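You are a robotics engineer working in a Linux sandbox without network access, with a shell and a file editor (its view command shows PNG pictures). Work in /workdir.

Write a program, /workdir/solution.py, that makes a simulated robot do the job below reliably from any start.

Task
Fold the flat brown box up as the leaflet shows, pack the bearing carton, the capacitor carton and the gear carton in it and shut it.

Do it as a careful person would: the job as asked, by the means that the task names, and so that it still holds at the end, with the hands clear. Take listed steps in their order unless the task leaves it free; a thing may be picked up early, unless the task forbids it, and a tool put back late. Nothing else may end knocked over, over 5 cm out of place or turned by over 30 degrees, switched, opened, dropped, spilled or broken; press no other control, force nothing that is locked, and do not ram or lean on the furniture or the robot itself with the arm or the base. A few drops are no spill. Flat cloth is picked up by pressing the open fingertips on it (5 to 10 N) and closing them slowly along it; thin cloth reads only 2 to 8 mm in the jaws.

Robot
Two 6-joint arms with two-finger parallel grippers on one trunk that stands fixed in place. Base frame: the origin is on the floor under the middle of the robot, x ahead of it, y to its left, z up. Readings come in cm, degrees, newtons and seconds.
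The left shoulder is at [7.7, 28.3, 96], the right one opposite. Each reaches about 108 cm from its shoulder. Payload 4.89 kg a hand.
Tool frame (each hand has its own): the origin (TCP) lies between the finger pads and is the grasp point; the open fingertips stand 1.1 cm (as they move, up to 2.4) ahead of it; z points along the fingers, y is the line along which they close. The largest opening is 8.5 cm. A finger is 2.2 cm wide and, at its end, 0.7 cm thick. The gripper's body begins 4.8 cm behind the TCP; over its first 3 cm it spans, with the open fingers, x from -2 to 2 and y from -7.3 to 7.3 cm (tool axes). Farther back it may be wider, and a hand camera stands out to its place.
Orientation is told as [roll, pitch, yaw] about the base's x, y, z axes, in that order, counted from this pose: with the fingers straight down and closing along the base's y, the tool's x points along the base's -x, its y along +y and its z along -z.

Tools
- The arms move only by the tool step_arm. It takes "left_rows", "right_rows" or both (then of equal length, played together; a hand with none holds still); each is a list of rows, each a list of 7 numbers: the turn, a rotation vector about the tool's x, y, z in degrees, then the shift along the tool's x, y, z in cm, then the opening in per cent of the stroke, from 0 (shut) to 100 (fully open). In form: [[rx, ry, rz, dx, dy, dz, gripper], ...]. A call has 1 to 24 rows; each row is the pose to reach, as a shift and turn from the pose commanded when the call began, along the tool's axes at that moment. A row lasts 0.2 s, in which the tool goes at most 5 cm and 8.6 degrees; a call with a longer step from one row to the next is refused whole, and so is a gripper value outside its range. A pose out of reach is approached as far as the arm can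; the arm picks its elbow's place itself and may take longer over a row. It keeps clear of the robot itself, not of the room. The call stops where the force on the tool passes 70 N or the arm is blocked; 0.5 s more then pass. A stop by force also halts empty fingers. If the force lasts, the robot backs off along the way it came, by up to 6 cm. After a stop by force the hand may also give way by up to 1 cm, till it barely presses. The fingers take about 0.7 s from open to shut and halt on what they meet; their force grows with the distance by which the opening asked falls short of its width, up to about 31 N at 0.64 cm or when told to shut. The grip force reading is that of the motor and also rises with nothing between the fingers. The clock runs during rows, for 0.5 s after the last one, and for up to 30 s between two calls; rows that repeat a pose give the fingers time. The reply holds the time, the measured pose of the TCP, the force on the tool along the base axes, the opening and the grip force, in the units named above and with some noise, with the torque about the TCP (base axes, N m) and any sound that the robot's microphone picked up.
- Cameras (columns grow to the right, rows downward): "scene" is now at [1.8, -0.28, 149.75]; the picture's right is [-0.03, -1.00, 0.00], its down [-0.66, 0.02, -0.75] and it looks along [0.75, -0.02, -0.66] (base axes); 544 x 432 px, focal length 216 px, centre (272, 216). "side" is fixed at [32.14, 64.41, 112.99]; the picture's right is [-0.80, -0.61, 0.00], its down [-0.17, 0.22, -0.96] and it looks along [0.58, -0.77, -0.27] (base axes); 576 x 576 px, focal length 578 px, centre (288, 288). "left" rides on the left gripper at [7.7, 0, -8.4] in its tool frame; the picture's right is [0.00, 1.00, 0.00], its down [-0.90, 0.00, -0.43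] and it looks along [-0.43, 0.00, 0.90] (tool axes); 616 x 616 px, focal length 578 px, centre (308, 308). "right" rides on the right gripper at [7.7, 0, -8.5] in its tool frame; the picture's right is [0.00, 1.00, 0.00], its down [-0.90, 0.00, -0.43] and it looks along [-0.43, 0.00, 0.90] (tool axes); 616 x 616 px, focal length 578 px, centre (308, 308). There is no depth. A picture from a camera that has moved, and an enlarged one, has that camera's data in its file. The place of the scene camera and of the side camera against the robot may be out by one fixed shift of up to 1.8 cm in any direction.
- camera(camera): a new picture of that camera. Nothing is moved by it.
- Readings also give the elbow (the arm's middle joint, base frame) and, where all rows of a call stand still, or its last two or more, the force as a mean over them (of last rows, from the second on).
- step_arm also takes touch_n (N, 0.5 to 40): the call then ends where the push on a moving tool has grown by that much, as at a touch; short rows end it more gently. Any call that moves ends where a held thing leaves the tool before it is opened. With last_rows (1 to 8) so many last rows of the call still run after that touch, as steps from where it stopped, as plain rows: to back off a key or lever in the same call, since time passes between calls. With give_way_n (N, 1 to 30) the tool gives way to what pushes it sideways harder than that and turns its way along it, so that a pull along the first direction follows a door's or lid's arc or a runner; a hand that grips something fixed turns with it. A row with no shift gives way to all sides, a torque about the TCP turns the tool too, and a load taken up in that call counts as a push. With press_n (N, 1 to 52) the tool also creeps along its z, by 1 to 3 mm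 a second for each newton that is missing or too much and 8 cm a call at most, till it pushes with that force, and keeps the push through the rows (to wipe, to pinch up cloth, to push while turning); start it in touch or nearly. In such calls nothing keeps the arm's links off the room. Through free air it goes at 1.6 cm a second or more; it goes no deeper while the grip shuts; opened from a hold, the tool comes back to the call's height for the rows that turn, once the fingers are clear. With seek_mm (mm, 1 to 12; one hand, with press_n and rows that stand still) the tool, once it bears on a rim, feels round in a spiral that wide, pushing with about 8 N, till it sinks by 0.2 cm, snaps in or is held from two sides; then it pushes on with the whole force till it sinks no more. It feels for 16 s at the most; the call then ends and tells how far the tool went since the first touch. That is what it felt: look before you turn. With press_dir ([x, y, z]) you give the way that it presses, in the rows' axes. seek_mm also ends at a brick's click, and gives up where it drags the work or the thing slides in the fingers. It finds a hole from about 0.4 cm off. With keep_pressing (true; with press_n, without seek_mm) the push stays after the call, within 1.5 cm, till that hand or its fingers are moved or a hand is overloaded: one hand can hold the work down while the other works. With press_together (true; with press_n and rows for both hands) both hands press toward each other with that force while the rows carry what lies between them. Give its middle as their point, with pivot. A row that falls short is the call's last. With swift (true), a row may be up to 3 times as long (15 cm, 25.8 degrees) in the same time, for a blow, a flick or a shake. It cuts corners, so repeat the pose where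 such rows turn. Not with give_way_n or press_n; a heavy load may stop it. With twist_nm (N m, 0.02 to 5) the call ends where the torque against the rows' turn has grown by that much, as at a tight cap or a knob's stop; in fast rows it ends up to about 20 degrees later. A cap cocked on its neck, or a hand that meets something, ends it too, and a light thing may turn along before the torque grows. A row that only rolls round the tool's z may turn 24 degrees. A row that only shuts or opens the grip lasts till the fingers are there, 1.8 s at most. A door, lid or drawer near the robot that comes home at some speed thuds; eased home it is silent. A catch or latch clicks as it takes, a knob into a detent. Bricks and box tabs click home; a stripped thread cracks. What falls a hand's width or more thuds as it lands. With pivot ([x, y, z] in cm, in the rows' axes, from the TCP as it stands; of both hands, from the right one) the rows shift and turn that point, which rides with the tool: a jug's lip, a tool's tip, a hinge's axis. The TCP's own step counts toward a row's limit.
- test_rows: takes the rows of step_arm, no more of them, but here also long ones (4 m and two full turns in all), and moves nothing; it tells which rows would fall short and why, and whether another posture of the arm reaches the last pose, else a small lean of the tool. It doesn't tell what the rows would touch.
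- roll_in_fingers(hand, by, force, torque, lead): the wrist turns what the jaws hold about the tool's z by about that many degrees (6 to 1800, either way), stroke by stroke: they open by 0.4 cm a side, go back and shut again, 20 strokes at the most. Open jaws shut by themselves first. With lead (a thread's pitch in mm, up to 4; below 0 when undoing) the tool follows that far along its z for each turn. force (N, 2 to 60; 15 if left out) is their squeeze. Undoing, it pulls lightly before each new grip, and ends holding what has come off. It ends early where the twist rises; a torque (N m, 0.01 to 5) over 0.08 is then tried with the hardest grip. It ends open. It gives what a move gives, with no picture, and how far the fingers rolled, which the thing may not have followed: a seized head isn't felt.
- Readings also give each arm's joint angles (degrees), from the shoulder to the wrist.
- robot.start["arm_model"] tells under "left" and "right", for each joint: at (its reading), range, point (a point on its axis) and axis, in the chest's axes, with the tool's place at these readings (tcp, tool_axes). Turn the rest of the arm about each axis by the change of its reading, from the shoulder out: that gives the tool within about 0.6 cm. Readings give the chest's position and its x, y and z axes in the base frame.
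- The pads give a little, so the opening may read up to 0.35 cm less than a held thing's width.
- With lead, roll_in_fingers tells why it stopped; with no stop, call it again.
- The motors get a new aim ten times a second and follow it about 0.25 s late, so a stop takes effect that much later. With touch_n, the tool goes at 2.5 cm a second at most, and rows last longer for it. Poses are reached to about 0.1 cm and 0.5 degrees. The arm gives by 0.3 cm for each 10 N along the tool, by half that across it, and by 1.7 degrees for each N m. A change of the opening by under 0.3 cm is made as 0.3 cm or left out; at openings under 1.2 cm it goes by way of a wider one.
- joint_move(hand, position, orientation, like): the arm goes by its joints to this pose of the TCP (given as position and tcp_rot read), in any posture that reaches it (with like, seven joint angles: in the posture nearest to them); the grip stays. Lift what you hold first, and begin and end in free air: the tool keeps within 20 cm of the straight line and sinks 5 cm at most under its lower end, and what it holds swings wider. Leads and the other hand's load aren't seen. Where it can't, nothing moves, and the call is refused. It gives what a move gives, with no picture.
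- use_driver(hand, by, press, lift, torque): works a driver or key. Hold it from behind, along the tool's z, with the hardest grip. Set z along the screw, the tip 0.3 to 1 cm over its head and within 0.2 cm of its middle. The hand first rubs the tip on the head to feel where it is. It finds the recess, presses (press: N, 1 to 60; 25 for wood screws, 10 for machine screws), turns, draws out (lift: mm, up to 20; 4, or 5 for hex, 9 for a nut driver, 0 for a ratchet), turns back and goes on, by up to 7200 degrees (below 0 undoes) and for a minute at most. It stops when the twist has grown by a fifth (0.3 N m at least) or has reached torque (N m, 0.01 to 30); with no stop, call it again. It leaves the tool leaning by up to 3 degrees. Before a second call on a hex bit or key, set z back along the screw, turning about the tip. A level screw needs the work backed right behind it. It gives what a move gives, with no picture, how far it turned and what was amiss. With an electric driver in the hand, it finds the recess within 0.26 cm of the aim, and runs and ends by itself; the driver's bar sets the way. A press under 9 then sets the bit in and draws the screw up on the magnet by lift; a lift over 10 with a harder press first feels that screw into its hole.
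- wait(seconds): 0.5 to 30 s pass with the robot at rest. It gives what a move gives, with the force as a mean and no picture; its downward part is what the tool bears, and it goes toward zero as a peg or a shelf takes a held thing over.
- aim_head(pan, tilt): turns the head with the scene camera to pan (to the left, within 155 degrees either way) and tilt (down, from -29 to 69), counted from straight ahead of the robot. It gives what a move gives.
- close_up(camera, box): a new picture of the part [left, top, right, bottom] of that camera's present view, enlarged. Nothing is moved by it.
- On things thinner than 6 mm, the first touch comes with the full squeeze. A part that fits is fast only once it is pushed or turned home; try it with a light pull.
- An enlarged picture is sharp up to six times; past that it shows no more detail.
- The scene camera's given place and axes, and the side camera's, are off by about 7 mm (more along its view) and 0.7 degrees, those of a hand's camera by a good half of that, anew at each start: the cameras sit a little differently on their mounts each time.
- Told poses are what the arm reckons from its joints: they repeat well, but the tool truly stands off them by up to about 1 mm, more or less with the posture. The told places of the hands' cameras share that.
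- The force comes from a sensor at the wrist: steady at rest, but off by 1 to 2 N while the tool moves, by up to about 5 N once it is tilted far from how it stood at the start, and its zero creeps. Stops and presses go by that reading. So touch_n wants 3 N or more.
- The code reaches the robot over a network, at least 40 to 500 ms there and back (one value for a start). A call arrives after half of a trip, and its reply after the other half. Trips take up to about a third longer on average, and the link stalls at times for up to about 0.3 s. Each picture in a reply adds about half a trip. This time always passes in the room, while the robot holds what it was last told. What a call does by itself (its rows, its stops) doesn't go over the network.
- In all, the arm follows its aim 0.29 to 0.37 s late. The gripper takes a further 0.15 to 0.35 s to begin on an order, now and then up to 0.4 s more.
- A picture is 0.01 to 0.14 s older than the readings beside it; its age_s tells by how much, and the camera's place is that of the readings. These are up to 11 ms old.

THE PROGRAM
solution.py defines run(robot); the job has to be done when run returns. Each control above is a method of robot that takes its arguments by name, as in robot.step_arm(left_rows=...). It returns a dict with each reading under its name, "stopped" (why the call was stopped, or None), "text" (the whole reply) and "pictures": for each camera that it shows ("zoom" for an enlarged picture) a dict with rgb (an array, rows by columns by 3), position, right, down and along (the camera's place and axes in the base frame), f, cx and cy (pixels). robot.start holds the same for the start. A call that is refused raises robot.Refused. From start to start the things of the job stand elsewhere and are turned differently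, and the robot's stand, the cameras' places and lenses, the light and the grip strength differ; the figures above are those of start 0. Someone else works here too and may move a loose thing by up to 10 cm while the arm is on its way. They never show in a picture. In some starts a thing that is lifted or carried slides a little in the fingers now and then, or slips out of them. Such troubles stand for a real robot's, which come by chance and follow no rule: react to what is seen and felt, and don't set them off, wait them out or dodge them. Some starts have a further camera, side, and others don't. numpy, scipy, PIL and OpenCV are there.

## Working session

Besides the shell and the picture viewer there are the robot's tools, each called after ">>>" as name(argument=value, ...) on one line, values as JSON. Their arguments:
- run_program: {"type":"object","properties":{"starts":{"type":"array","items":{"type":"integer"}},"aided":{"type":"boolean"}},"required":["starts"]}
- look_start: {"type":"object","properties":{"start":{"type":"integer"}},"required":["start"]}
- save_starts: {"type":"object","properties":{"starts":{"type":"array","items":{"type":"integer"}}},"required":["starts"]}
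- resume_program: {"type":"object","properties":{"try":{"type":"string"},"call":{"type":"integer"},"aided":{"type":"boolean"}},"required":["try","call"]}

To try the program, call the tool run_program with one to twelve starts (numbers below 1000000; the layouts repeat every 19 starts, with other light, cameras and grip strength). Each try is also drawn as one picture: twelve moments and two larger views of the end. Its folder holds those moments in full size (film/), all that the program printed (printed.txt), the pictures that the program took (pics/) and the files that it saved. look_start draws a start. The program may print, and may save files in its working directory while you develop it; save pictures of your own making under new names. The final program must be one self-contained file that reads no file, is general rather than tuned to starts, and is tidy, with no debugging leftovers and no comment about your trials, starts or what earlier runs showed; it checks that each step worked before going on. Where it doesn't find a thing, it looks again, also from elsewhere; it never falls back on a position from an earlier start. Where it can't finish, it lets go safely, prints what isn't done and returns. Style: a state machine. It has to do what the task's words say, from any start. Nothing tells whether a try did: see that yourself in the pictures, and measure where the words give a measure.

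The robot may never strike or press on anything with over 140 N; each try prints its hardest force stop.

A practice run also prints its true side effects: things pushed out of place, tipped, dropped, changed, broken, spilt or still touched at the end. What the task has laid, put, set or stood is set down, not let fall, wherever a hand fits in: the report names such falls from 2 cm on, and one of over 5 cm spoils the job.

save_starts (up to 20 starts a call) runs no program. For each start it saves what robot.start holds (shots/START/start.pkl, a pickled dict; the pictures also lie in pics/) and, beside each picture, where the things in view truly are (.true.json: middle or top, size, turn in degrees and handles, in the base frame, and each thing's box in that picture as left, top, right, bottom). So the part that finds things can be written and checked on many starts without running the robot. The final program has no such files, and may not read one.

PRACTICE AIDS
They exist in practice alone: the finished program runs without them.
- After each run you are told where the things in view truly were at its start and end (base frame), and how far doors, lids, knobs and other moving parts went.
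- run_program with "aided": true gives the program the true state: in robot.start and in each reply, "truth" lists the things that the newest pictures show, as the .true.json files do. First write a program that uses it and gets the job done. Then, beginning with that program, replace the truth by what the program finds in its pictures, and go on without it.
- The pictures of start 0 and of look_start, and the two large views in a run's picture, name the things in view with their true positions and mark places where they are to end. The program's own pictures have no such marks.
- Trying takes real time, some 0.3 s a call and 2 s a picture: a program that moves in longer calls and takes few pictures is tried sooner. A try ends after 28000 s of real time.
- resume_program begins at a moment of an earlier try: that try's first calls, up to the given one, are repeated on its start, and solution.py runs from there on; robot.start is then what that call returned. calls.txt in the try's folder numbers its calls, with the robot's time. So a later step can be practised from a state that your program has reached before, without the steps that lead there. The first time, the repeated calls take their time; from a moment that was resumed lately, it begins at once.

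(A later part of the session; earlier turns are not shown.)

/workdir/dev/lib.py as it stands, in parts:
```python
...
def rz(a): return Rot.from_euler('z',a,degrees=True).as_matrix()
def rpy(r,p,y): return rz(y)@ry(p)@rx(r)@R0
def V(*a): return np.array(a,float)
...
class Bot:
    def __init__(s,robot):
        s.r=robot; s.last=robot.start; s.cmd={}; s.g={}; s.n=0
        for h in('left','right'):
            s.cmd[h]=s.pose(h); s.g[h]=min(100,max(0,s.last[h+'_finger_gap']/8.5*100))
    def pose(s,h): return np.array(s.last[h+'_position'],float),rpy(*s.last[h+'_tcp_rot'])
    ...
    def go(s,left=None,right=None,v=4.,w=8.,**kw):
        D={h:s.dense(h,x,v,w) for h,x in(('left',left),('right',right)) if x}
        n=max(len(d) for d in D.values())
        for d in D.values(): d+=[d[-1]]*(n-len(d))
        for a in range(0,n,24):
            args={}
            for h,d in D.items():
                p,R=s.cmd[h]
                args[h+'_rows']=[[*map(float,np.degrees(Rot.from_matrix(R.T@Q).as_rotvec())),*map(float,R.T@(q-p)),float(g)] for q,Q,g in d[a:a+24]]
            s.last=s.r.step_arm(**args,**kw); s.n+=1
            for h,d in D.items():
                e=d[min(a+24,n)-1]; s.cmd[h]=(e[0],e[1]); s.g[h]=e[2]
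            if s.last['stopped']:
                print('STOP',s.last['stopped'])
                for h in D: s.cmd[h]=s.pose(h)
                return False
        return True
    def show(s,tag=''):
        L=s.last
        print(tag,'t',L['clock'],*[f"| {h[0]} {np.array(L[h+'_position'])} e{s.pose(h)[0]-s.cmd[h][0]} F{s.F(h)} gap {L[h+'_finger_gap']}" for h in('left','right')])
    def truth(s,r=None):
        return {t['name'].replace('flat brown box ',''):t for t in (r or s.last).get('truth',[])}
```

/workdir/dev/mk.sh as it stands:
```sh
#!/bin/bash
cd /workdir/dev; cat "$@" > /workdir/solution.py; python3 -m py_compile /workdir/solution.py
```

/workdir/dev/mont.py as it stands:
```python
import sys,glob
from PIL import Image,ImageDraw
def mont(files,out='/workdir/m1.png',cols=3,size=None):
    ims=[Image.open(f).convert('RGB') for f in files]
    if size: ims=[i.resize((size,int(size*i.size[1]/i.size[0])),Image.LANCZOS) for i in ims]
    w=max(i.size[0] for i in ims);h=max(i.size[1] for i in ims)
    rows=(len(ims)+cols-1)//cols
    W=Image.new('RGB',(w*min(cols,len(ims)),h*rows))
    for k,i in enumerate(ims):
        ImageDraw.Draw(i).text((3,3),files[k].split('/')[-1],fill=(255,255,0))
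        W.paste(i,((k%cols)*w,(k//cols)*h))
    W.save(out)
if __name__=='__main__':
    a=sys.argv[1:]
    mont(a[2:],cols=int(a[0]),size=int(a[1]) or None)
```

View /workdir/m1.png

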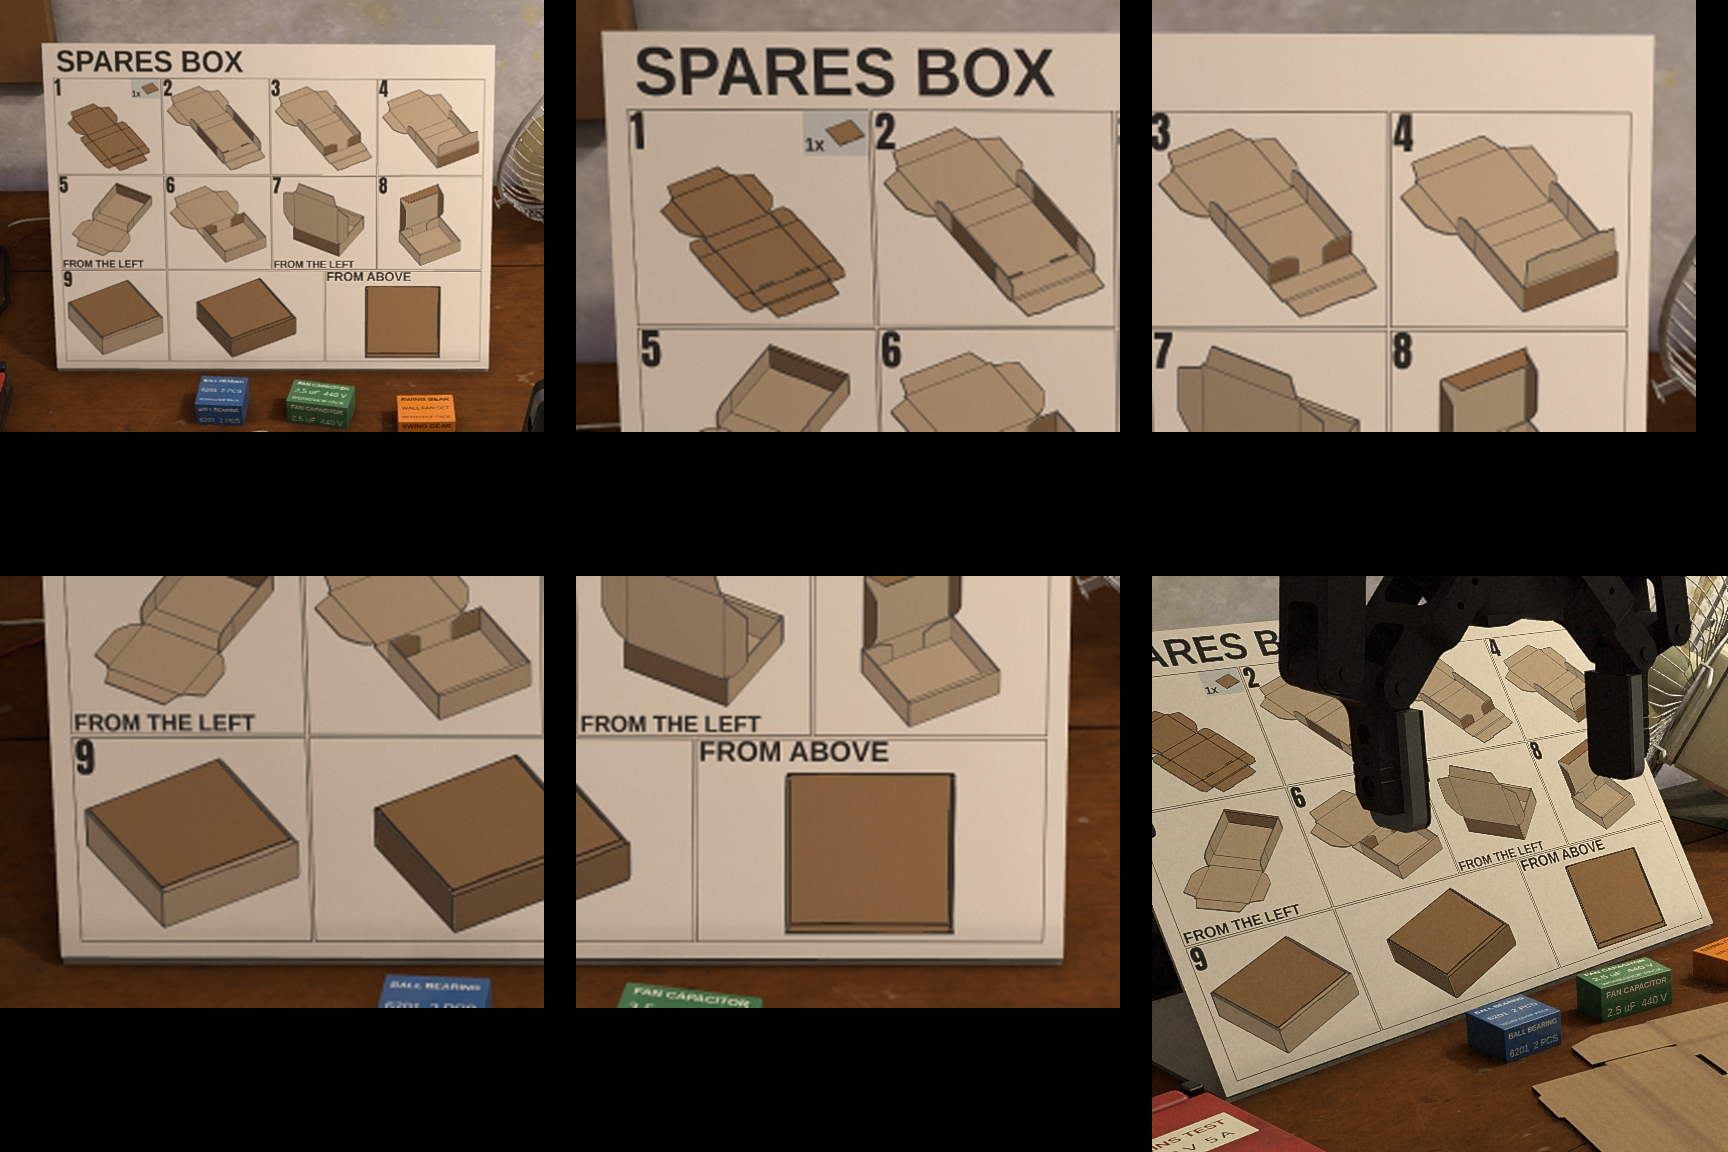

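```bash
cd /workdir; python3 dev/mont.py 3 0 runs/003_start4/pics/00[2-6]*.png runs/003_start4/pics/009*.png
```

```text
(no output)
```

View /workdir/m1.png

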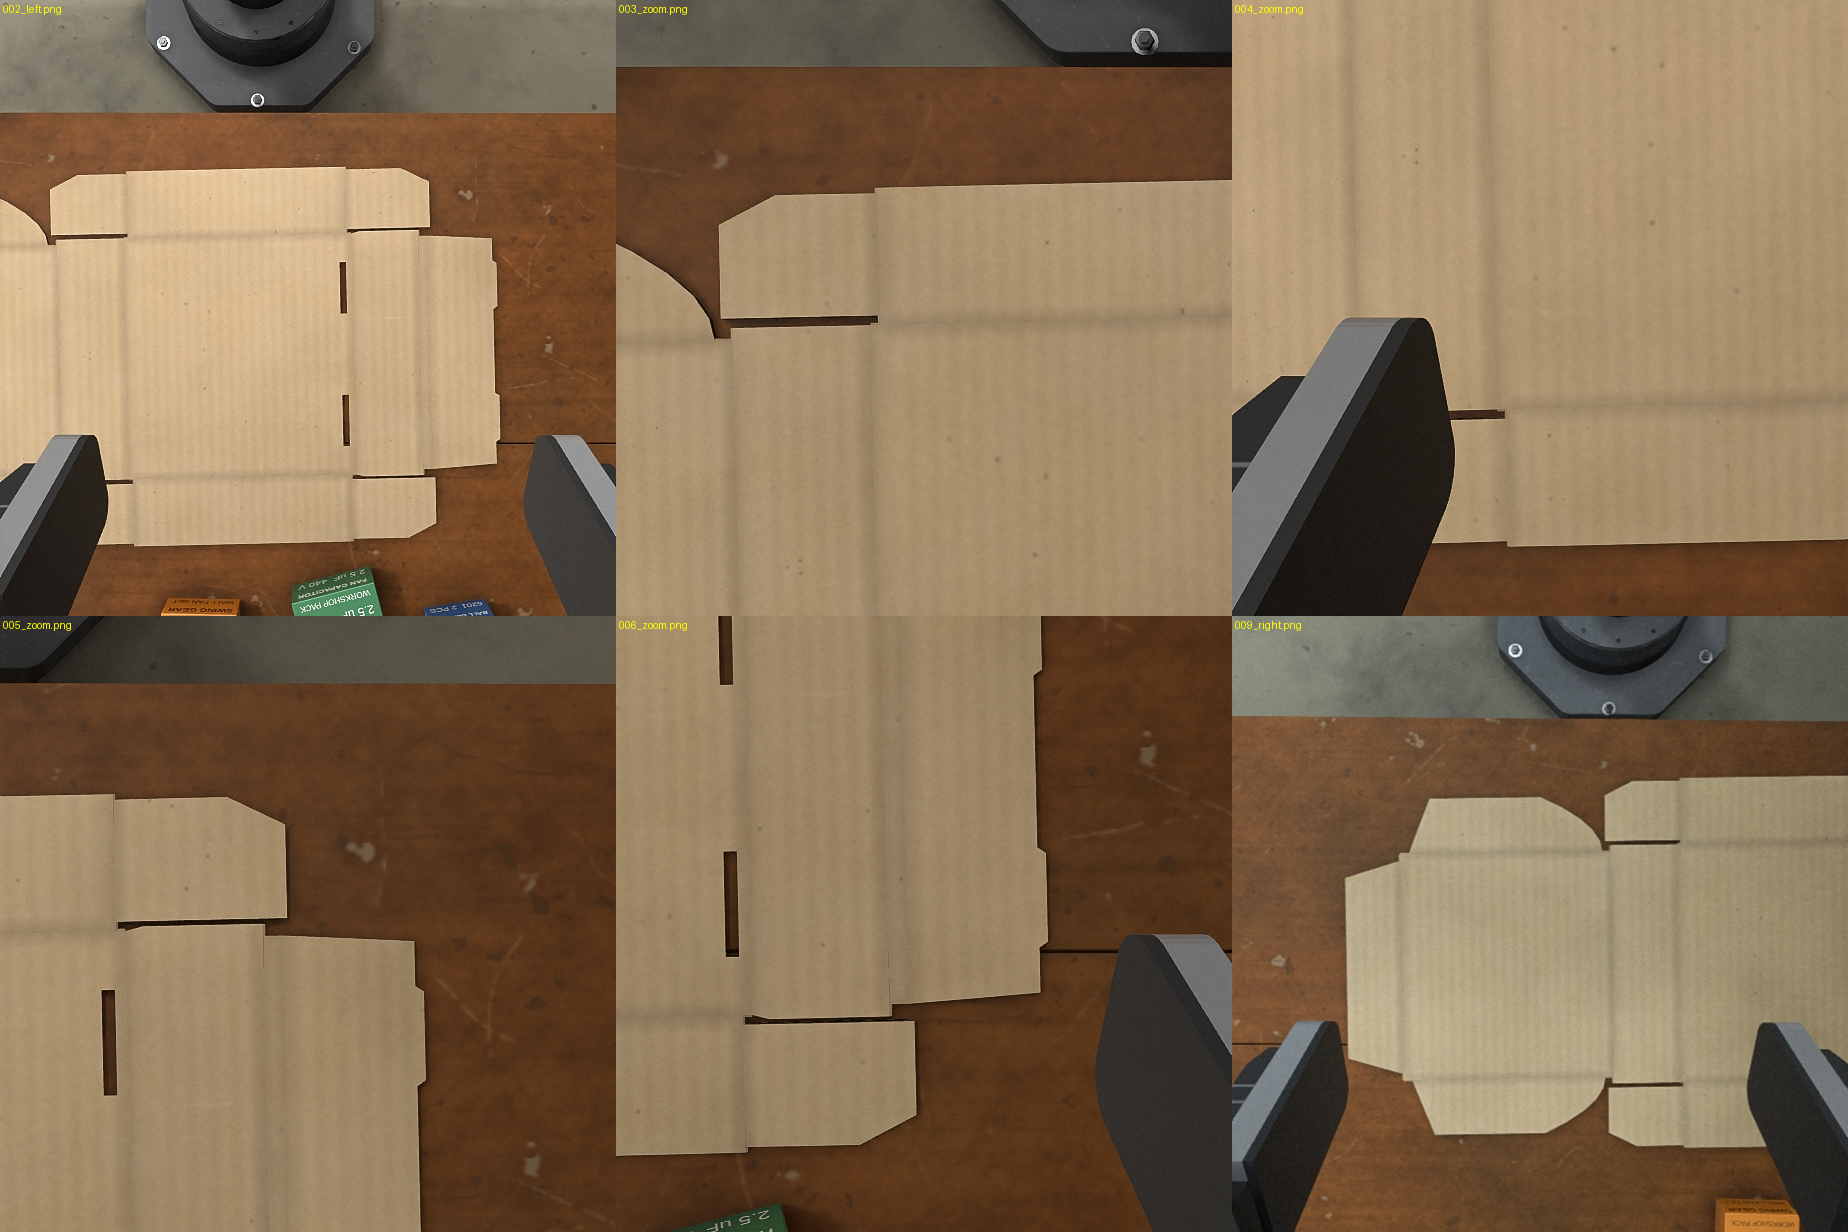

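```bash
cd /workdir; cat > dev/rect.py <<'E'
import json,numpy as np,cv2
def load(f):
    c=json.load(open(f.replace('.png','.json'))); c={k:(np.array(v) if isinstance(v,list) else v) for k,v in c.items()}
    c['rgb']=cv2.imread(f)[...,::-1].copy(); return c
def proj(c,P):
    d=np.asarray(P)-c['position']; z=d@c['along']
    return np.stack([c['cx']+c['f']*(d@c['right'])/z,c['cy']+c['f']*(d@c['down'])/z],-1)
def rect(c,o,a,ur,vr,s,z=76.3):
    u=np.arange(ur[0],ur[1],1/s);v=np.arange(vr[0],vr[1],1/s)
    U,Vv=np.meshgrid(u,v,indexing='ij'); a=np.radians(a)
    P=np.stack([o[0]+U*np.cos(a)-Vv*np.sin(a),o[1]+U*np.sin(a)+Vv*np.cos(a),U*0+z],-1)
    m=(proj(c,P)-0.5).astype(np.float32)
    return cv2.remap(c['rgb'],m[...,0],m[...,1],cv2.INTER_CUBIC)
E
python3 -c "
import sys; sys.path.insert(0,'dev')
from rect import *
for n,vr in (('002_left',(-16,22)),('009_right',(-35,-4))):
    c=load(f'runs/003_start4/pics/{n}.png'); print({k:v for k,v in c.items() if k!='rgb'})
    im=rect(c,(65.6,4.3),1.2,(-15,15),vr,30)
    g=im[...,1].astype(float)/(im[...,0]+1.)
    m=((g>0.68)&(im[...,0]>120)&(im[...,2]<im[...,0]*0.85)).astype(np.uint8)
    cs,_=cv2.findContours(m,cv2.RETR_LIST,cv2.CHAIN_APPROX_NONE)
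    for k in cs:
        if cv2.contourArea(k)>800:
            p=cv2.approxPolyDP(k,1.8,True)[:,0]
            print([(round(float(y/30-15),2),round(float(x/30+vr[0]),2)) for x,y in p])
    cv2.imwrite(f'r_{n}.png',im[...,::-1])
"
```

```text
{'position': array([ 62.57,   9.36, 118.16]), 'right': array([ 0.0024,  1.    , -0.0025]), 'down': array([ 1.0e+00, -2.4e-03, -1.0e-04]), 'along': array([-1.0e-04, -2.5e-03, -1.0e+00]), 'f': 578.5, 'cx': 308.0, 'cy': 308.0, 'age_s': 0.022}
[(3.4, 7.4), (3.43, 7.83), (7.13, 7.8), (7.07, 7.33), (3.47, 7.33)]
[(-6.2, 7.43), (-6.13, 7.87), (-2.47, 7.8), (-2.5, 7.37), (-6.13, 7.37)]
[(-10.73, -16.0), (7.97, -16.0), (7.83, -15.83), (7.87, -14.97), (6.23, -13.87), (5.87, -13.5), (5.9, -10.7), (6.07, -10.53), (6.63, -10.33), (9.13, -9.97), (9.2, -8.0), (9.47, -7.93), (9.53, -8.0), (9.53, -9.87), (10.53, -9.73), (11.6, -9.8), (12.33, -9.97), (13.87, -10.63), (13.83, -8.0), (14.03, -7.97), (14.07, -5.87), (14.0, 7.9), (13.83, 7.97), (13.87, 11.97), (12.8, 13.93), (9.57, 13.93), (9.5, 13.87), (9.53, 8.0), (9.47, 7.93), (9.23, 8.0), (9.2, 8.3), (9.33, 8.8), (9.33, 13.1), (8.9, 13.2), (8.87, 15.03), (8.63, 18.4), (7.07, 18.4), (6.83, 18.7), (3.7, 18.73), (3.5, 18.4), (-2.5, 18.4), (-2.8, 18.73), (-5.83, 18.73), (-6.13, 18.4), (-7.67, 18.43), (-7.97, 13.2), (-8.37, 13.17), (-8.4, 8.77), (-8.27, 8.4), (-8.37, 7.97), (-8.53, 7.97), (-8.6, 8.07), (-8.57, 13.93), (-11.83, 14.0), (-11.97, 13.87), (-12.9, 12.0), (-12.9, 8.03), (-13.1, 7.97), (-13.17, -7.9), (-12.93, -7.97), (-12.97, -11.5), (-12.6, -12.1), (-12.0, -13.47), (-8.63, -13.47), (-8.6, -7.97), (-8.4, -7.93), (-8.3, -8.2), (-8.27, -9.0), (-8.3, -13.1), (-7.9, -13.17), (-7.93, -13.7), (-8.7, -13.9), (-9.53, -14.47), (-10.3, -15.3)]
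{'position': array([ 62.54, -13.81, 118.13]), 'right': array([-0.0024,  1.    , -0.0019]), 'down': array([1.    , 0.0024, 0.0052]), 'along': array([ 0.0052, -0.002 , -1.    ]), 'f': 578.5, 'cx': 308.0, 'cy': 308.0, 'age_s': 0.013}
[(-13.57, -4.03), (-13.57, -7.77), (-13.33, -7.93), (-13.4, -11.33), (-12.43, -13.27), (-9.13, -13.3), (-9.13, -7.93), (-9.07, -7.87), (-8.87, -7.9), (-8.77, -8.13), (-8.83, -12.7), (-8.73, -13.0), (-8.4, -13.07), (-8.47, -13.57), (-9.13, -13.67), (-9.87, -14.13), (-10.77, -15.07), (-11.63, -16.37), (-12.4, -17.9), (-12.43, -25.93), (-8.53, -27.53), (-8.53, -28.13), (-8.33, -28.27), (-8.0, -28.23), (-7.9, -28.33), (-6.8, -32.17), (6.03, -32.23), (6.07, -32.37), (5.83, -32.43), (7.0, -32.3), (6.67, -32.27), (6.23, -32.4), (6.07, -32.33), (6.33, -32.17), (7.4, -28.37), (7.47, -28.3), (7.87, -28.33), (7.97, -28.23), (8.0, -27.6), (11.93, -26.0), (11.93, -18.0), (11.1, -16.33), (10.03, -14.8), (9.57, -14.3), (8.77, -13.77), (8.0, -13.57), (7.97, -13.17), (8.33, -13.1), (8.4, -13.0), (8.43, -8.0), (8.7, -7.97), (8.77, -8.3), (8.73, -13.37), (12.0, -13.4), (13.0, -11.4), (12.97, -8.07), (13.17, -7.87), (13.17, -4.03)]
[(-13.43, -32.83), (-13.47, -32.63), (-13.2, -32.73), (-13.13, -32.43), (-13.23, -32.4), (-13.2, -32.57), (-13.27, -32.6), (-13.53, -32.37), (-13.8, -32.33), (-13.5, -32.03), (-13.7, -31.8), (-13.6, -31.7), (-13.57, -31.83), (-13.4, -31.73), (-13.37, -31.97), (-13.07, -31.93), (-13.0, -31.83), (-13.1, -31.8), (-13.27, -31.47), (-12.93, -31.43), (-13.03, -31.3), (-13.13, -31.47), (-13.23, -31.37), (-13.13, -31.2), (-13.3, -31.3), (-13.5, -30.93), (-13.5, -30.77), (-13.33, -30.77), (-13.3, -31.07), (-13.17, -30.73), (-13.33, -30.57), (-13.23, -30.3), (-13.3, -30.17), (-13.37, -30.37), (-13.63, -30.23), (-13.87, -30.43), (-13.5, -30.67), (-13.6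, -30.87), (-13.5, -31.07), (-13.77, -31.33), (-13.87, -31.27), (-13.87, -31.57), (-14.0, -31.5), (-13.87, -32.13), (-14.03, -32.17), (-14.07, -32.33), (-13.93, -32.47), (-13.7, -32.43), (-13.7, -32.53), (-13.57, -32.53)]
[(-13.37, -34.9), (-13.5, -34.8), (-13.57, -34.5), (-13.37, -34.37), (-13.33, -34.13), (-13.5, -34.27), (-13.7, -34.2), (-13.73, -34.07), (-13.9, -34.1), (-13.83, -34.23), (-13.9, -34.4), (-13.8, -34.57), (-13.9, -34.9), (-14.03, -34.9), (-14.03, -34.8), (-14.13, -34.83), (-14.2, -34.7), (-14.13, -34.6), (-13.97, -34.63), (-14.0, -34.5), (-14.13, -34.5), (-14.23, -34.73), (-14.4, -34.63), (-14.4, -34.5), (-14.53, -34.5), (-14.37, -34.37), (-14.53, -34.43), (-14.6, -34.23), (-14.5, -34.17), (-14.53, -33.97), (-14.3, -33.47), (-14.5, -33.63), (-14.57, -33.53), (-14.63, -33.67), (-14.83, -33.53), (-14.57, -33.37), (-14.7, -33.3), (-14.6, -33.13), (-14.3, -33.33), (-14.4, -32.93), (-14.5, -32.93), (-14.57, -33.1), (-14.7, -33.03), (-14.67, -32.8), (-14.5, -32.7), (-14.7, -32.6), (-14.57, -32.57), (-14.53, -32.3), (-14.6, -32.23), (-14.7, -32.4), (-14.63, -32.5), (-14.73, -32.53), (-14.8, -32.3), (-14.7, -32.13), (-14.8, -32.1), (-14.87, -32.3), (-15.0, -32.03), (-15.0, -32.37), (-14.9, -32.47), (-15.0, -32.57), (-15.0, -32.87), (-14.87, -32.77), (-15.0, -32.73), (-14.93, -32.63), (-14.73, -32.77), (-14.77, -33.13), (-14.87, -33.2), (-15.0, -33.07), (-15.0, -33.47), (-14.87, -33.53), (-14.83, -33.77), (-14.87, -33.87), (-15.0, -33.83), (-15.0, -34.07), (-14.8, -34.13), (-14.73, -34.4), (-14.97, -34.27), (-15.0, -34.37), (-14.67, -34.53), (-14.63, -34.8), (-14.43, -34.8), (-14.17, -35.0), (-13.77, -35.0), (-13.87, -34.87), (-13.67, -34.77)]
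```

```bash
cd /workdir/dev; cat >> lib.py <<'E'
    def snap(s,cam,P,half=14):
        c=s.r.start['pictures'][cam] if not hasattr(s,'cams') else s.cams[cam]
        d=np.array(P)-c['position']; z=d@c['along']
        x=c['cx']+c['f']*(d@c['right'])/z; y=c['cy']+c['f']*(d@c['down'])/z; h=c['f']*half/z
        H,W=c['rgb'].shape[:2]
        r=s.r.close_up(camera=cam,box=[int(max(0,x-h)),int(max(0,y-h)),int(min(W,x+h)),int(min(H,y+h))])
        return r
    def angles(s,r=None):
        T=s.truth(r)
        o=' '.join(f"{n}={t['now']:.0f}" for n,t in sorted(T.items()) if 'now' in t and 'test' not in n)
        if 'flat brown box' in T:
            t=T['flat brown box']; o=f"box {t['centre']} yaw {t['yaw']} tilt {t['tilt']} :: "+o
        print('   ',o)
E
cat > e2.py <<'E'
def run(robot):
    b=Bot(robot)
    c=V(65.6,4.3,76.0); B=rz(1.2)
    W=lambda u,v,z: c+B@V(u,v,z)
    RR=B@rpy(0,0,0); RL=B@rpy(-30,0,0)
    print(RL[:,2])
    # probe the tips
    for g in (100,60,30,0):
        b.go(right=[(W(-15,-22,3.5),RR,g)]+[(None,None,g)]*3); 
        b.go(right=[(W(-15,-22,0.3),RR,g)],v=0.15,touch_n=3); b.show(f'touch g{g}')
        b.last=robot.wait(seconds=0.5); b.show()
        b.go(right=[(W(-15,-22,3.5),RR,g)]); b.show('up')
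    b.go(left=[(W(3,5,8),RL,0)],right=[(W(-14.8,-3,4),RR,0)]); b.show()
    b.go(left=[(W(3,5,3.5),RL,0)])
    b.go(left=[(W(3,5,1),RL,0)],v=0.15,touch_n=8); b.show('hold')
    b.last=robot.wait(seconds=0.5); b.show()
    b.go(right=[(W(-14.8,-3,1),RR,0)],v=0.15,touch_n=3); b.show('table')
    b.snap('side',W(-10,0,2),10)
E
./mk.sh lib.py e2.py
```

```text
(no output)
```

>>> run_program(starts=[4], aided=true)

```text
start 4: the program ran to its end; ended at 41 s after 22 calls; force stops 0; side effects: spares box is still touched; picture: runs/004_start4/film.png
truly, at the start (base frame, cm): flat brown box middle [65.6, 4.3, 76.1], turned -179.0 degrees; bearing carton middle [85.7, 20.1, 77.2], turned -81.0 degrees; flat brown box inside top [65.6, 4.2, 76.3], turned -179.0 degrees; capacitor carton middle [83.1, 11.3, 77.3], turned -76.0 degrees; gear carton middle [85.1, 1.7, 77.1], turned -91.0 degrees; flat brown box right lid wing middle [56.0, -16.8, 76.1], turned to 0.0 degrees (shut 90.0, open 0.0); flat brown box right back ear middle [54.8, -6.4, 76.1], turned to 0.0 degrees (shut 90.0, open 0.0); flat brown box lid middle [66.1, -16.3, 76.1], turned to 0.0 degrees (shut 90.0, open 0.0); flat brown box lid flap middle [66.3, -25.9, 76.1], turned to 0.0 degrees (shut 90.0, open 0.0); flat brown box back wall middle [65.9, -6.2, 76.1], turned to -0.0 degrees (shut 90.0, open 0.0); flat brown box inner wall middle [65.3, 20.3, 76.1], turned to 0.0 degrees (shut 90.0, open 0.0); flat brown box right side middle [54.6, 4.1, 76.1], turned to 0.0 degrees (shut 90.0, open 0.0); flat brown box wall top middle [65.3, 17.6, 76.1], turned to -0.0 degrees (shut 90.0, open 0.0); flat brown box left lid wing middle [76.1, -16.4, 76.1], turned to 0.0 degrees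 (shut 90.0, open 0.0); test block lid middle [82.3, 45.0, 79.0], turned to -0.0 degrees (shut 0.0, open 100.0); flat brown box front wall middle [65.4, 14.9, 76.1], turned to -0.0 degrees (shut 90.0, open 0.0)
truly, at the end (base frame, cm): flat brown box middle [65.6, 4.3, 76.1], turned -179.0 degrees; bearing carton middle [85.7, 20.1, 77.2], turned -81.0 degrees; flat brown box inside top [65.6, 4.2, 76.3], turned -179.0 degrees; capacitor carton middle [83.1, 11.3, 77.3], turned -76.0 degrees; gear carton middle [85.1, 1.7, 77.1], turned -91.0 degrees; flat brown box right side middle [54.6, 4.1, 76.1], turned to 0.0 degrees (shut 90.0, open 0.0); flat brown box front wall middle [65.4, 14.9, 76.2], turned to 0.0 degrees (shut 90.0, open 0.0); flat brown box right back ear middle [54.8, -6.4, 76.2], turned to 0.0 degrees (shut 90.0, open 0.0); flat brown box wall top middle [65.3, 17.6, 76.2], turned to -0.0 degrees (shut 90.0, open 0.0); flat brown box left side middle [76.7, 4.6, 76.2], turned to 0.0 degrees (shut 90.0, open 0.0); flat brown box left front ear middle [76.4, 15.3, 76.2], turned to 0.0 degrees (shut 90.0, open 0.0); flat brown box inner wall middle [65.3, 20.3, 76.2], turned to -0.0 degrees (shut 90.0, open 0.0); flat brown box right front ear middle [54.3, 14.8, 76.2], turned to 0.0 degrees (shut 90.0, open 0.0); flat brown box back wall middle [65.9, -6.2, 76.1], turned to 0.0 degrees (shut 90.0, open 0.0); flat brown box left back ear middle [76.9, -5.9, 76.2], turned to 0.0 degrees (shut 90.0, open 0.0); flat brown box right lid wing middle [56.0, -16.8, 76.1], turned to -0.0 degrees (shut 90.0, open 0.0)
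truly, parts that move: flat brown box right lid wing turns from 90 (shut) to 0 (open) degrees: 0 at the start, 0 to 0 on the way, -0 at the end; flat brown box right back ear turns from 90 (shut) to 0 (open) degrees: 0 at the start, 0 to 0 on the way, 0 at the end; flat brown box lid turns from 90 (shut) to 0 (open) degrees: 0 at the start, 0 to 0 on the way, 0 at the end; flat brown box lid flap turns from 90 (shut) to 0 (open) degrees: 0 at the start, 0 to 0 on the way, 0 at the end; flat brown box back wall turns from 90 (shut) to 0 (open) degrees: -0 at the start, -0 to -0 on the way, 0 at the end; flat brown box inner wall turns from 90 (shut) to 0 (open) degrees: 0 at the start, 0 to 0 on the way, -0 at the end; flat brown box right side turns from 90 (shut) to 0 (open) degrees: 0 at the start, 0 to 0 on the way, 0 at the end; flat brown box wall top turns from 90 (shut) to 0 (open) degrees: -0 at the start, -0 to -0 on the way, -0 at the end
 61.36  34.62 107.67] e[-0.01  0.    0.  ] F[-0.92  0.2  -0.41] gap 8.51 | r [ 51.04 -17.99  78.  ] e[0.   0.   0.01] F[-0.02 -0.12  0.12] gap 5.13
up t 16.7 | l [ 61.36  34.62 107.67] e[-0.01  0.    0.  ] F[-0.9 -0.1 -0.2] gap 8.51 | r [ 51.09 -18.01  79.52] e[ 0.03 -0.    0.02] F[ 0.1 -0.1 -0.2] gap 5.13
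STOP stopped in row 11 (right hand): the force on the tool changed by as much as was asked; the commanded pose now lies on the row's line, as far along as the tool got
touch g30 t 21.5 | l [ 61.36  34.63 107.67] e[-0.01  0.01  0.  ] F[-1.1  0.1 -0.5] gap 8.51 | r [ 51.1  -17.99  78.32] e[0. 0. 0.] F[-0.1  0.   0. ] gap 2.53
 t 22.6 | l [ 61.36  34.62 107.67] e[-0.01  0.    0.  ] F[-0.94  0.11 -0.49] gap 8.51 | r [ 51.1  -17.99  78.32] e[0. 0. 0.] F[-0.05 -0.14  0.04] gap 2.53
up t 23.5 | l [ 61.36  34.62 107.67] e[-0.01  0.    0.  ] F[-1.   0.3 -0.1] gap 8.51 | r [ 51.   -18.01  79.51] e[-0.06 -0.    0.01] F[ 0.1 -0.2 -0.6] gap 2.53
STOP stopped in row 10 (right hand): the force on the tool changed by as much as was asked; the commanded pose now lies on the row's line, as far along as the tool got
touch g0 t 28.1 | l [ 61.37  34.63 107.67] e[0.   0.01 0.  ] F[-0.7 -0.1  0.1] gap 8.51 | r [ 51.01 -18.    78.33] e[0. 0. 0.] F[0.2 0.2 0.6] gap 0.0
 t 29.1 | l [ 61.36  34.62 107.67] e[-0.01  0.    0.  ] F[-0.76  0.13  0.11] gap 8.51 | r [ 51.01 -18.    78.33] e[0. 0. 0.] F[0.05 0.12 0.34] gap 0.0
up t 30.0 | l [ 61.37  34.63 107.66] e[ 0.    0.01 -0.01] F[-0.6  0.2  0.1] gap 8.51 | r [ 51.1  -17.99  79.46] e[ 0.04  0.02 -0.04] F[ 0.2 -0.3 -0.6] gap 0.0
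 t 32.5 | l [68.49  9.32 84.01] e[-0.   -0.04  0.01] F[-1.2  1.6  0.4] gap 0.0 | r [50.94  0.92 80.01] e[ 0.07 -0.07  0.01] F[-0.2 -0.2 -0.7] gap 0.0
STOP stopped in row 12 (left hand): the force on the tool changed by as much as was asked; the commanded pose now lies on the row's line, as far along as the tool got
hold t 36.5 | l [68.49  9.38 78.55] e[0. 0. 0.] F[-0.9  0.7  2.5] gap 0.0 | r [50.93  0.93 80.01] e[ 0.06 -0.06  0.01] F[-0.4  0.2 -0.3] gap 0.0
 t 37.6 | l [68.49  9.38 78.55] e[0. 0. 0.] F[-0.67  0.5   2.45] gap 0.0 | r [50.93  0.93 80.01] e[ 0.06 -0.06  0.01] F[-0.24 -0.05 -0.5 ] gap 0.0
STOP stopped in row 14 (right hand): the force on the tool changed by as much as was asked; the commanded pose now lies on the row's line, as far along as the tool got
table t 41.0 | l [68.48  9.39 78.56] e[-0.01  0.01  0.01] F[-1.   0.7  1.3] gap 0.0 | r [50.94  0.98 78.31] e[0. 0. 0.] F[-0.2 -0.6  0.3] gap 0.0
```

```bash
cd /workdir; head -20 runs/004_start4/printed.txt; ls runs/004_start4/pics; cat runs/004_start4/calls.txt
```

```text
[ 0.01 -0.5  -0.87]
STOP stopped in row 20 (right hand): the force on the tool changed by as much as was asked; the commanded pose now lies on the row's line, as far along as the tool got
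touch g100 t 7.3 | l [ 61.36  34.62 107.67] e[-0.01  0.    0.  ] F[-0.2  0.8  0.1] gap 8.51 | r [ 51.07 -18.03  77.02] e[0. 0. 0.] F[-0.4  0.1  0.7] gap 8.51
 t 8.4 | l [ 61.36  34.62 107.67] e[-0.01  0.    0.  ] F[-0.13  0.58 -0.07] gap 8.51 | r [ 51.07 -18.03  77.02] e[0. 0. 0.] F[-0.28 -0.24  0.36] gap 8.51
up t 9.3 | l [ 61.37  34.63 107.66] e[ 0.    0.01 -0.01] F[-0.9  0.3 -0.3] gap 8.51 | r [ 51.06 -18.03  79.46] e[-0.   -0.02 -0.04] F[-0.6 -0.5 -0.9] gap 8.51
STOP stopped in row 13 (right hand): the force on the tool changed by as much as was asked; the commanded pose now lies on the row's line, as far along as the tool got
touch g60 t 14.6 | l [ 61.37  34.62 107.67] e[0. 0. 0.] F[-0.7  0.1 -0.3] gap 8.51 | r [ 51.04 -17.99  77.99] e[0. 0. 0.] F[ 0.1 -0.1  0.5] gap 5.13
 t 15.7 | l [ 61.36  34.62 107.67] e[-0.01  0.    0.  ] F[-0.92  0.2  -0.41] gap 8.51 | r [ 51.04 -17.99  78.  ] e[0.   0.   0.01] F[-0.02 -0.12  0.12] gap 5.13
up t 16.7 | l [ 61.36  34.62 107.67] e[-0.01  0.    0.  ] F[-0.9 -0.1 -0.2] gap 8.51 | r [ 51.09 -18.01  79.52] e[ 0.03 -0.    0.02] F[ 0.1 -0.1 -0.2] gap 5.13
STOP stopped in row 11 (right hand): the force on the tool changed by as much as was asked; the commanded pose now lies on the row's line, as far along as the tool got
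touch g30 t 21.5 | l [ 61.36  34.63 107.67] e[-0.01  0.01  0.  ] F[-1.1  0.1 -0.5] gap 8.51 | r [ 51.1  -17.99  78.32] e[0. 0. 0.] F[-0.1  0.   0. ] gap 2.53
 t 22.6 | l [ 61.36  34.62 107.67] e[-0.01  0.    0.  ] F[-0.94  0.11 -0.49] gap 8.51 | r [ 51.1  -17.99  78.32] e[0. 0. 0.] F[-0.05 -0.14  0.04] gap 2.53
up t 23.5 | l [ 61.36  34.62 107.67] e[-0.01  0.    0.  ] F[-1.   0.3 -0.1] gap 8.51 | r [ 51.   -18.01  79.51] e[-0.06 -0.    0.01] F[ 0.1 -0.2 -0.6] gap 2.53
STOP stopped in row 10 (right hand): the force on the tool changed by as much as was asked; the commanded pose now lies on the row's line, as far along as the tool got
touch g0 t 28.1 | l [ 61.37  34.63 107.67] e[0.   0.01 0.  ] F[-0.7 -0.1  0.1] gap 8.51 | r [ 51.01 -18.    78.33] e[0. 0. 0.] F[0.2 0.2 0.6] gap 0.0
 t 29.1 | l [ 61.36  34.62 107.67] e[-0.01  0.    0.  ] F[-0.76  0.13  0.11] gap 8.51 | r [ 51.01 -18.    78.33] e[0. 0. 0.] F[0.05 0.12 0.34] gap 0.0
up t 30.0 | l [ 61.37  34.63 107.66] e[ 0.    0.01 -0.01] F[-0.6  0.2  0.1] gap 8.51 | r [ 51.1  -17.99  79.46] e[ 0.04  0.02 -0.04] F[ 0.2 -0.3 -0.6] gap 0.0
 t 32.5 | l [68.49  9.32 84.01] e[-0.   -0.04  0.01] F[-1.2  1.6  0.4] gap 0.0 | r [50.94  0.92 80.01] e[ 0.07 -0.07  0.01] F[-0.2 -0.2 -0.7] gap 0.0
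STOP stopped in row 12 (left hand): the force on the tool changed by as much as was asked; the commanded pose now lies on the row's line, as far along as the tool got
hold t 36.5 | l [68.49  9.38 78.55] e[0. 0. 0.] F[-0.9  0.7  2.5] gap 0.0 | r [50.93  0.93 80.01] e[ 0.06 -0.06  0.01] F[-0.4  0.2 -0.3] gap 0.0
000_left.json
000_left.png
000_right.json
000_right.png
000_scene.json
000_scene.png
000_side.json
000_side.png
028_zoom.json
028_zoom.png
1 2.7 s step_arm
2 7.3 s step_arm
3 8.4 s wait
4 9.3 s step_arm
5 11.4 s step_arm
6 14.6 s step_arm
7 15.7 s wait
8 16.7 s step_arm
9 18.8 s step_arm
10 21.5 s step_arm
11 22.6 s wait
12 23.5 s step_arm
13 25.4 s step_arm
14 28.1 s step_arm
15 29.1 s wait
16 30.0 s step_arm
17 32.5 s step_arm
18 33.7 s step_arm
19 36.5 s step_arm
20 37.6 s wait
21 41.0 s step_arm
22 41.0 s close_up
```

View /workdir/runs/004_start4/film.png

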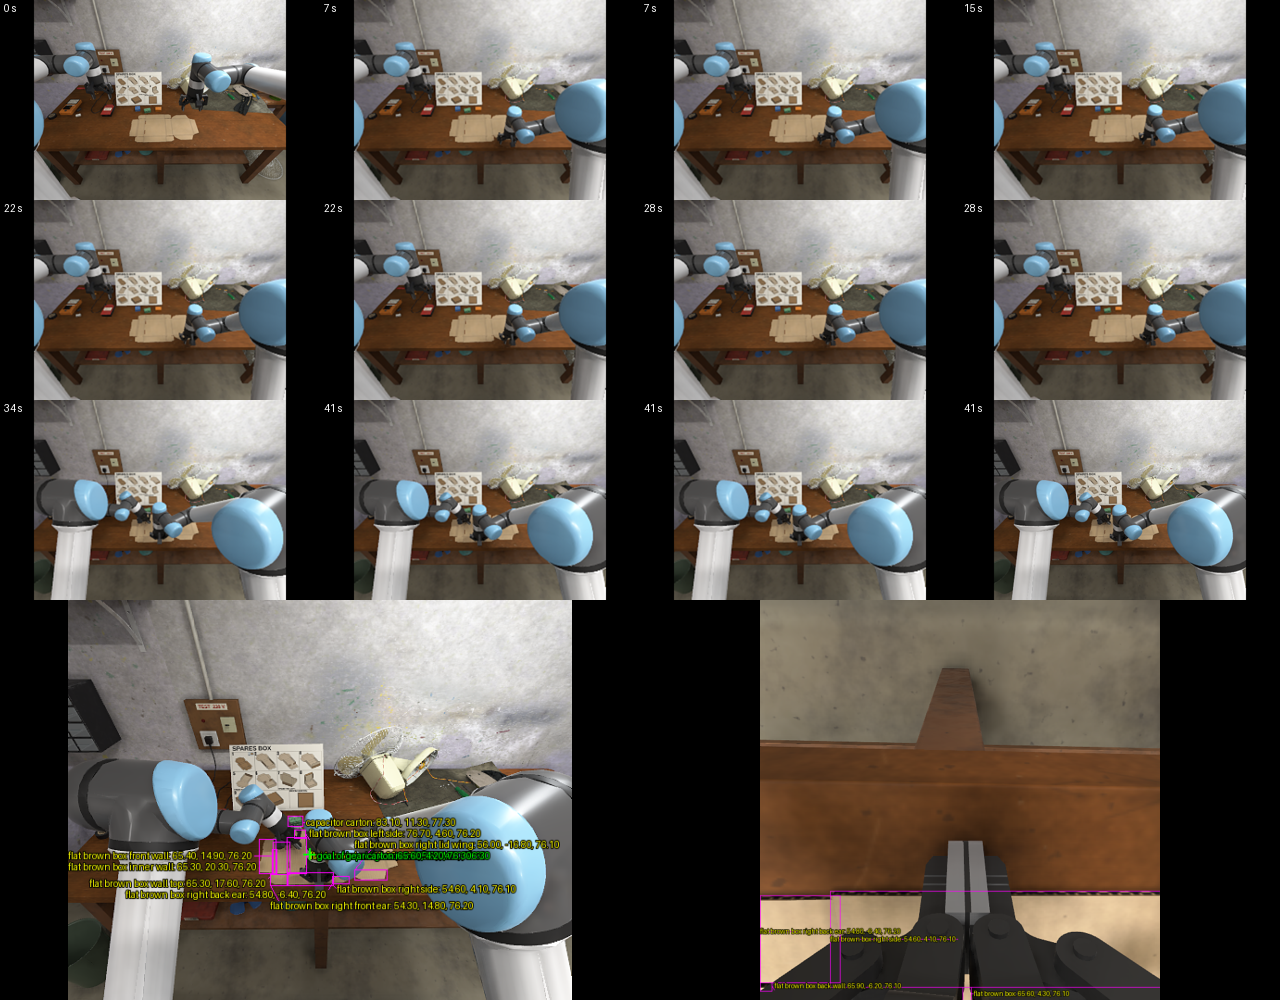

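```bash
cd /workdir/dev; cat >> lib.py <<'E'
E
python3 - <<'E'
import re
s=open('/workdir/dev/lib.py').read()
s=s.replace("""        c=s.r.start['pictures'][cam] if not hasattr(s,'cams') else s.cams[cam]
""","""        if not hasattr(s,'cams'): s.cams={}
        if cam not in s.cams or cam in('left','right'):
            s.cams[cam]=s.r.start['pictures'][cam] if cam in s.r.start.get('pictures',{}) and cam in('side','scene') else s.r.camera(camera=cam)['pictures'][cam]
        c=s.cams[cam]
""")
s=s.replace("""        s.r=robot; s.last=robot.start; s.cmd={}; s.g={}; s.n=0
""","""        s.r=robot; s.last=robot.start; s.cmd={}; s.g={}; s.n=0
        if 'left_position' not in s.last: s.last=robot.wait(seconds=0.5)
""")
s=s.replace("print('STOP',s.last['stopped'])","print('STOP',s.last['stopped'][:110])")
s=s.replace("""    def show(s,tag=''):
        L=s.last""","""    def show(s,tag='',hs=('left','right')):
        L=s.last""").replace("""gap {L[h+'_finger_gap']}" for h in('left','right')])""","""gap {L[h+'_finger_gap']}" for h in hs])""")
open('/workdir/dev/lib.py','w').write(s)
E
cat > e3.py <<'E'
def run(robot):
    b=Bot(robot)
    c=V(65.6,4.3,76.0); B=rz(1.2)
    W=lambda u,v,z: c+B@V(u,v,z)
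    RR=B@rpy(0,0,0); RL=B@rpy(-30,0,0)
    p,R=b.cmd['left']
    b.go(left=[(p+V(0,0,-0.45),R)]+[(None,None)]*2); b.show('press')
    b.go(right=[(W(-14.8,-3,2.38),RR,0)])
    b.go(right=[(W(-14.0,-3,2.38),RR,0)],v=0.1,touch_n=3); b.show('edge')
    p,R=b.cmd['right']; u0=(B.T@(p-c))[0]; print('u0',u0)
    b.go(right=[(W(u0+0.2,-3,2.38),RR,0)]+[(None,None)]*2); b.show('push')
    b.angles(b.snap('scene',W(-8,0,2),14))
    for a in (5,10,15,20,30):
        du=4.8*(1-np.cos(np.radians(a))); dz=4.8*np.sin(np.radians(a))
        b.go(right=[(W(u0+0.2+du,-3,2.38+dz),RR,0)]+[(None,None)]*2,v=0.2); b.show(f'a{a}')
        b.angles(b.snap('side',W(-10,0,2),10))
E
./mk.sh lib.py e3.py
```

```text
(no output)
```

>>> resume_program(try="004_start4", call=21, aided=true)

```text
start 4: the program ran to its end; ended at 56 s after 17 calls; force stops 0; side effects: spares box is still touched; picture: runs/005_start4/film.png
truly, at the start (base frame, cm): flat brown box middle [65.6, 4.3, 76.1], turned -179.0 degrees; bearing carton middle [85.7, 20.1, 77.2], turned -81.0 degrees; flat brown box inside top [65.6, 4.2, 76.3], turned -179.0 degrees; capacitor carton middle [83.1, 11.3, 77.3], turned -76.0 degrees; gear carton middle [85.1, 1.7, 77.1], turned -91.0 degrees; flat brown box right lid wing middle [56.0, -16.8, 76.1], turned to 0.0 degrees (shut 90.0, open 0.0); flat brown box right back ear middle [54.8, -6.4, 76.1], turned to 0.0 degrees (shut 90.0, open 0.0); flat brown box lid middle [66.1, -16.3, 76.1], turned to 0.0 degrees (shut 90.0, open 0.0); flat brown box lid flap middle [66.3, -25.9, 76.1], turned to 0.0 degrees (shut 90.0, open 0.0); flat brown box back wall middle [65.9, -6.2, 76.1], turned to -0.0 degrees (shut 90.0, open 0.0); flat brown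 box inner wall middle [65.3, 20.3, 76.1], turned to 0.0 degrees (shut 90.0, open 0.0); flat brown box right side middle [54.6, 4.1, 76.1], turned to 0.0 degrees (shut 90.0, open 0.0); flat brown box wall top middle [65.3, 17.6, 76.1], turned to -0.0 degrees (shut 90.0, open 0.0); flat brown box left lid wing middle [76.1, -16.4, 76.1], turned to 0.0 degrees (shut 90.0, open 0.0); test block lid middle [82.3, 45.0, 79.0], turned to -0.0 degrees (shut 0.0, open 100.0); flat brown box front wall middle [65.4, 14.9, 76.1], turned to -0.0 degrees (shut 90.0, open 0.0)
truly, at the end (base frame, cm): flat brown box middle [65.9, 4.4, 76.1], turned -179.0 degrees; bearing carton middle [85.7, 20.1, 77.2], turned -81.0 degrees; flat brown box inside top [65.9, 4.2, 76.3], turned -179.0 degrees; capacitor carton middle [83.1, 11.3, 77.3], turned -76.0 degrees; gear carton middle [85.1, 1.7, 77.1], turned -91.0 degrees; flat brown box right side middle [54.8, 4.1, 76.2], turned to 0.0 degrees (shut 90.0, open 0.0); flat brown box front wall middle [65.6, 14.9, 76.2], turned to 0.0 degrees (shut 90.0, open 0.0); flat brown box wall top middle [65.6, 17.7, 76.2], turned to -0.0 degrees (shut 90.0, open 0.0); flat brown box right back ear middle [55.1, -6.4, 76.2], turned to 0.0 degrees (shut 90.0, open 0.0); flat brown box left side middle [76.9, 4.6, 76.2], turned to 0.0 degrees (shut 90.0, open 0.0); flat brown box left front ear middle [76.7, 15.4, 76.2], turned to 0.0 degrees (shut 90.0, open 0.0); flat brown box inner wall middle [65.5, 20.4, 76.2], turned to -0.0 degrees (shut 90.0, open 0.0); flat brown box right front ear middle [54.6, 14.8, 76.2], turned to 0.0 degrees (shut 90.0, open 0.0); flat brown box back wall middle [66.1, -6.2, 76.1], turned to 0.0 degrees (shut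 90.0, open 0.0); flat brown box left back ear middle [77.2, -5.9, 76.2], turned to 0.0 degrees (shut 90.0, open 0.0); flat brown box right lid wing middle [56.4, -16.8, 76.2], turned to 0.0 degrees (shut 90.0, open 0.0)
truly, parts that move: flat brown box right lid wing turns from 90 (shut) to 0 (open) degrees: 0 at the start, 0 to 0 on the way, 0 at the end; flat brown box right back ear turns from 90 (shut) to 0 (open) degrees: 0 at the start, 0 to 0 on the way, 0 at the end; flat brown box lid turns from 90 (shut) to 0 (open) degrees: 0 at the start, 0 to 0 on the way, 0 at the end; flat brown box lid flap turns from 90 (shut) to 0 (open) degrees: 0 at the start, 0 to 0 on the way, 0 at the end; flat brown box back wall turns from 90 (shut) to 0 (open) degrees: -0 at the start, -0 to -0 on the way, 0 at the end; flat brown box inner wall turns from 90 (shut) to 0 (open) degrees: 0 at the start, 0 to 0 on the way, -0 at the end; flat brown box right side turns from 90 (shut) to 0 (open) degrees: 0 at the start, 0 to 0 on the way, 0 at the end; flat brown box wall top turns from 90 (shut) to 0 (open) degrees: -0 at the start, -0 to -0 on the way, -0 at the end
.01] F[-0.26 -0.48  0.08] gap 0.0
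STOP stopped in row 6 (right hand): the force on the tool changed by as much as was asked; the commanded pose now l
edge t 45.0 | l [68.54  9.44 78.53] e[0.07 0.03 0.43] F[-0.1  1.8  2. ] gap 0.0 | r [51.19  0.96 78.36] e[0. 0. 0.] F[-0.3  0.3 -0.2] gap 0.0
u0 -14.476787331282932
push t 46.3 | l [68.51  9.44 78.53] e[0.04 0.03 0.43] F[-0.95  2.33  2.81] gap 0.0 | r [51.35  1.04 78.39] e[-0.04  0.04  0.01] F[-1.8  -0.73  0.09] gap 0.0
    box [65.9, 4.4, 76.1] yaw -179.0 tilt 0 :: back wall=0 front wall=0 inner wall=-0 left back ear=0 left front ear=0 left side=0 right back ear=0 right front ear=0 right lid wing=0 right side=-0 wall top=-0
a5 t 48.3 | l [68.51  9.44 78.53] e[0.04 0.03 0.43] F[-1.25  2.23  2.63] gap 0.0 | r [51.32  1.03 78.78] e[-0.09  0.03 -0.02] F[-0.16  0.   -0.46] gap 0.0
    box [65.9, 4.4, 76.1] yaw -179.0 tilt 0 :: back wall=0 front wall=0 inner wall=-0 left back ear=0 left front ear=0 left side=0 right back ear=0 right front ear=0 right lid wing=0 right side=0 wall top=-0
a10 t 50.3 | l [68.51  9.44 78.53] e[0.04 0.03 0.43] F[-1.28  2.2   2.59] gap 0.0 | r [51.45  1.07 79.16] e[-0.01  0.07 -0.05] F[-0.06 -0.07 -0.42] gap 0.0
    box [65.9, 4.4, 76.1] yaw -179.0 tilt 0 :: back wall=0 front wall=0 inner wall=-0 left back ear=0 left front ear=0 left side=0 right back ear=0 right front ear=0 right lid wing=0 right side=0 wall top=-0
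a15 t 52.1 | l [68.51  9.44 78.53] e[0.04 0.03 0.43] F[-1.29  2.15  2.59] gap 0.0 | r [51.55  1.06 79.59] e[-0.    0.05 -0.03] F[-0.6   0.11 -0.27] gap 0.0
    box [65.9, 4.4, 76.1] yaw -179.0 tilt 0 :: back wall=0 front wall=0 inner wall=-0 left back ear=0 left front ear=0 left side=0 right back ear=0 right front ear=0 right lid wing=0 right side=0 wall top=-0
a20 t 53.9 | l [68.51  9.44 78.53] e[0.04 0.03 0.43] F[-1.31  2.11  2.64] gap 0.0 | r [51.6   1.06 80.03] e[-0.08  0.05  0.01] F[-0.15 -0.16 -0.49] gap 0.0
    box [65.9, 4.4, 76.1] yaw -179.0 tilt 0 :: back wall=0 front wall=0 inner wall=-0 left back ear=0 left front ear=0 left side=0 right back ear=0 right front ear=0 right lid wing=0 right side=0 wall top=-0
a30 t 56.2 | l [68.51  9.44 78.53] e[0.04 0.03 0.43] F[-1.33  2.12  2.65] gap 0.0 | r [51.99  1.07 80.75] e[-0.04  0.05 -0.03] F[-0.24 -0.18 -0.23] gap 0.0
    box [65.9, 4.4, 76.1] yaw -179.0 tilt 0 :: back wall=0 front wall=0 inner wall=-0 left back ear=0 left front ear=0 left side=0 right back ear=0 right front ear=0 right lid wing=0 right side=0 wall top=-0
```

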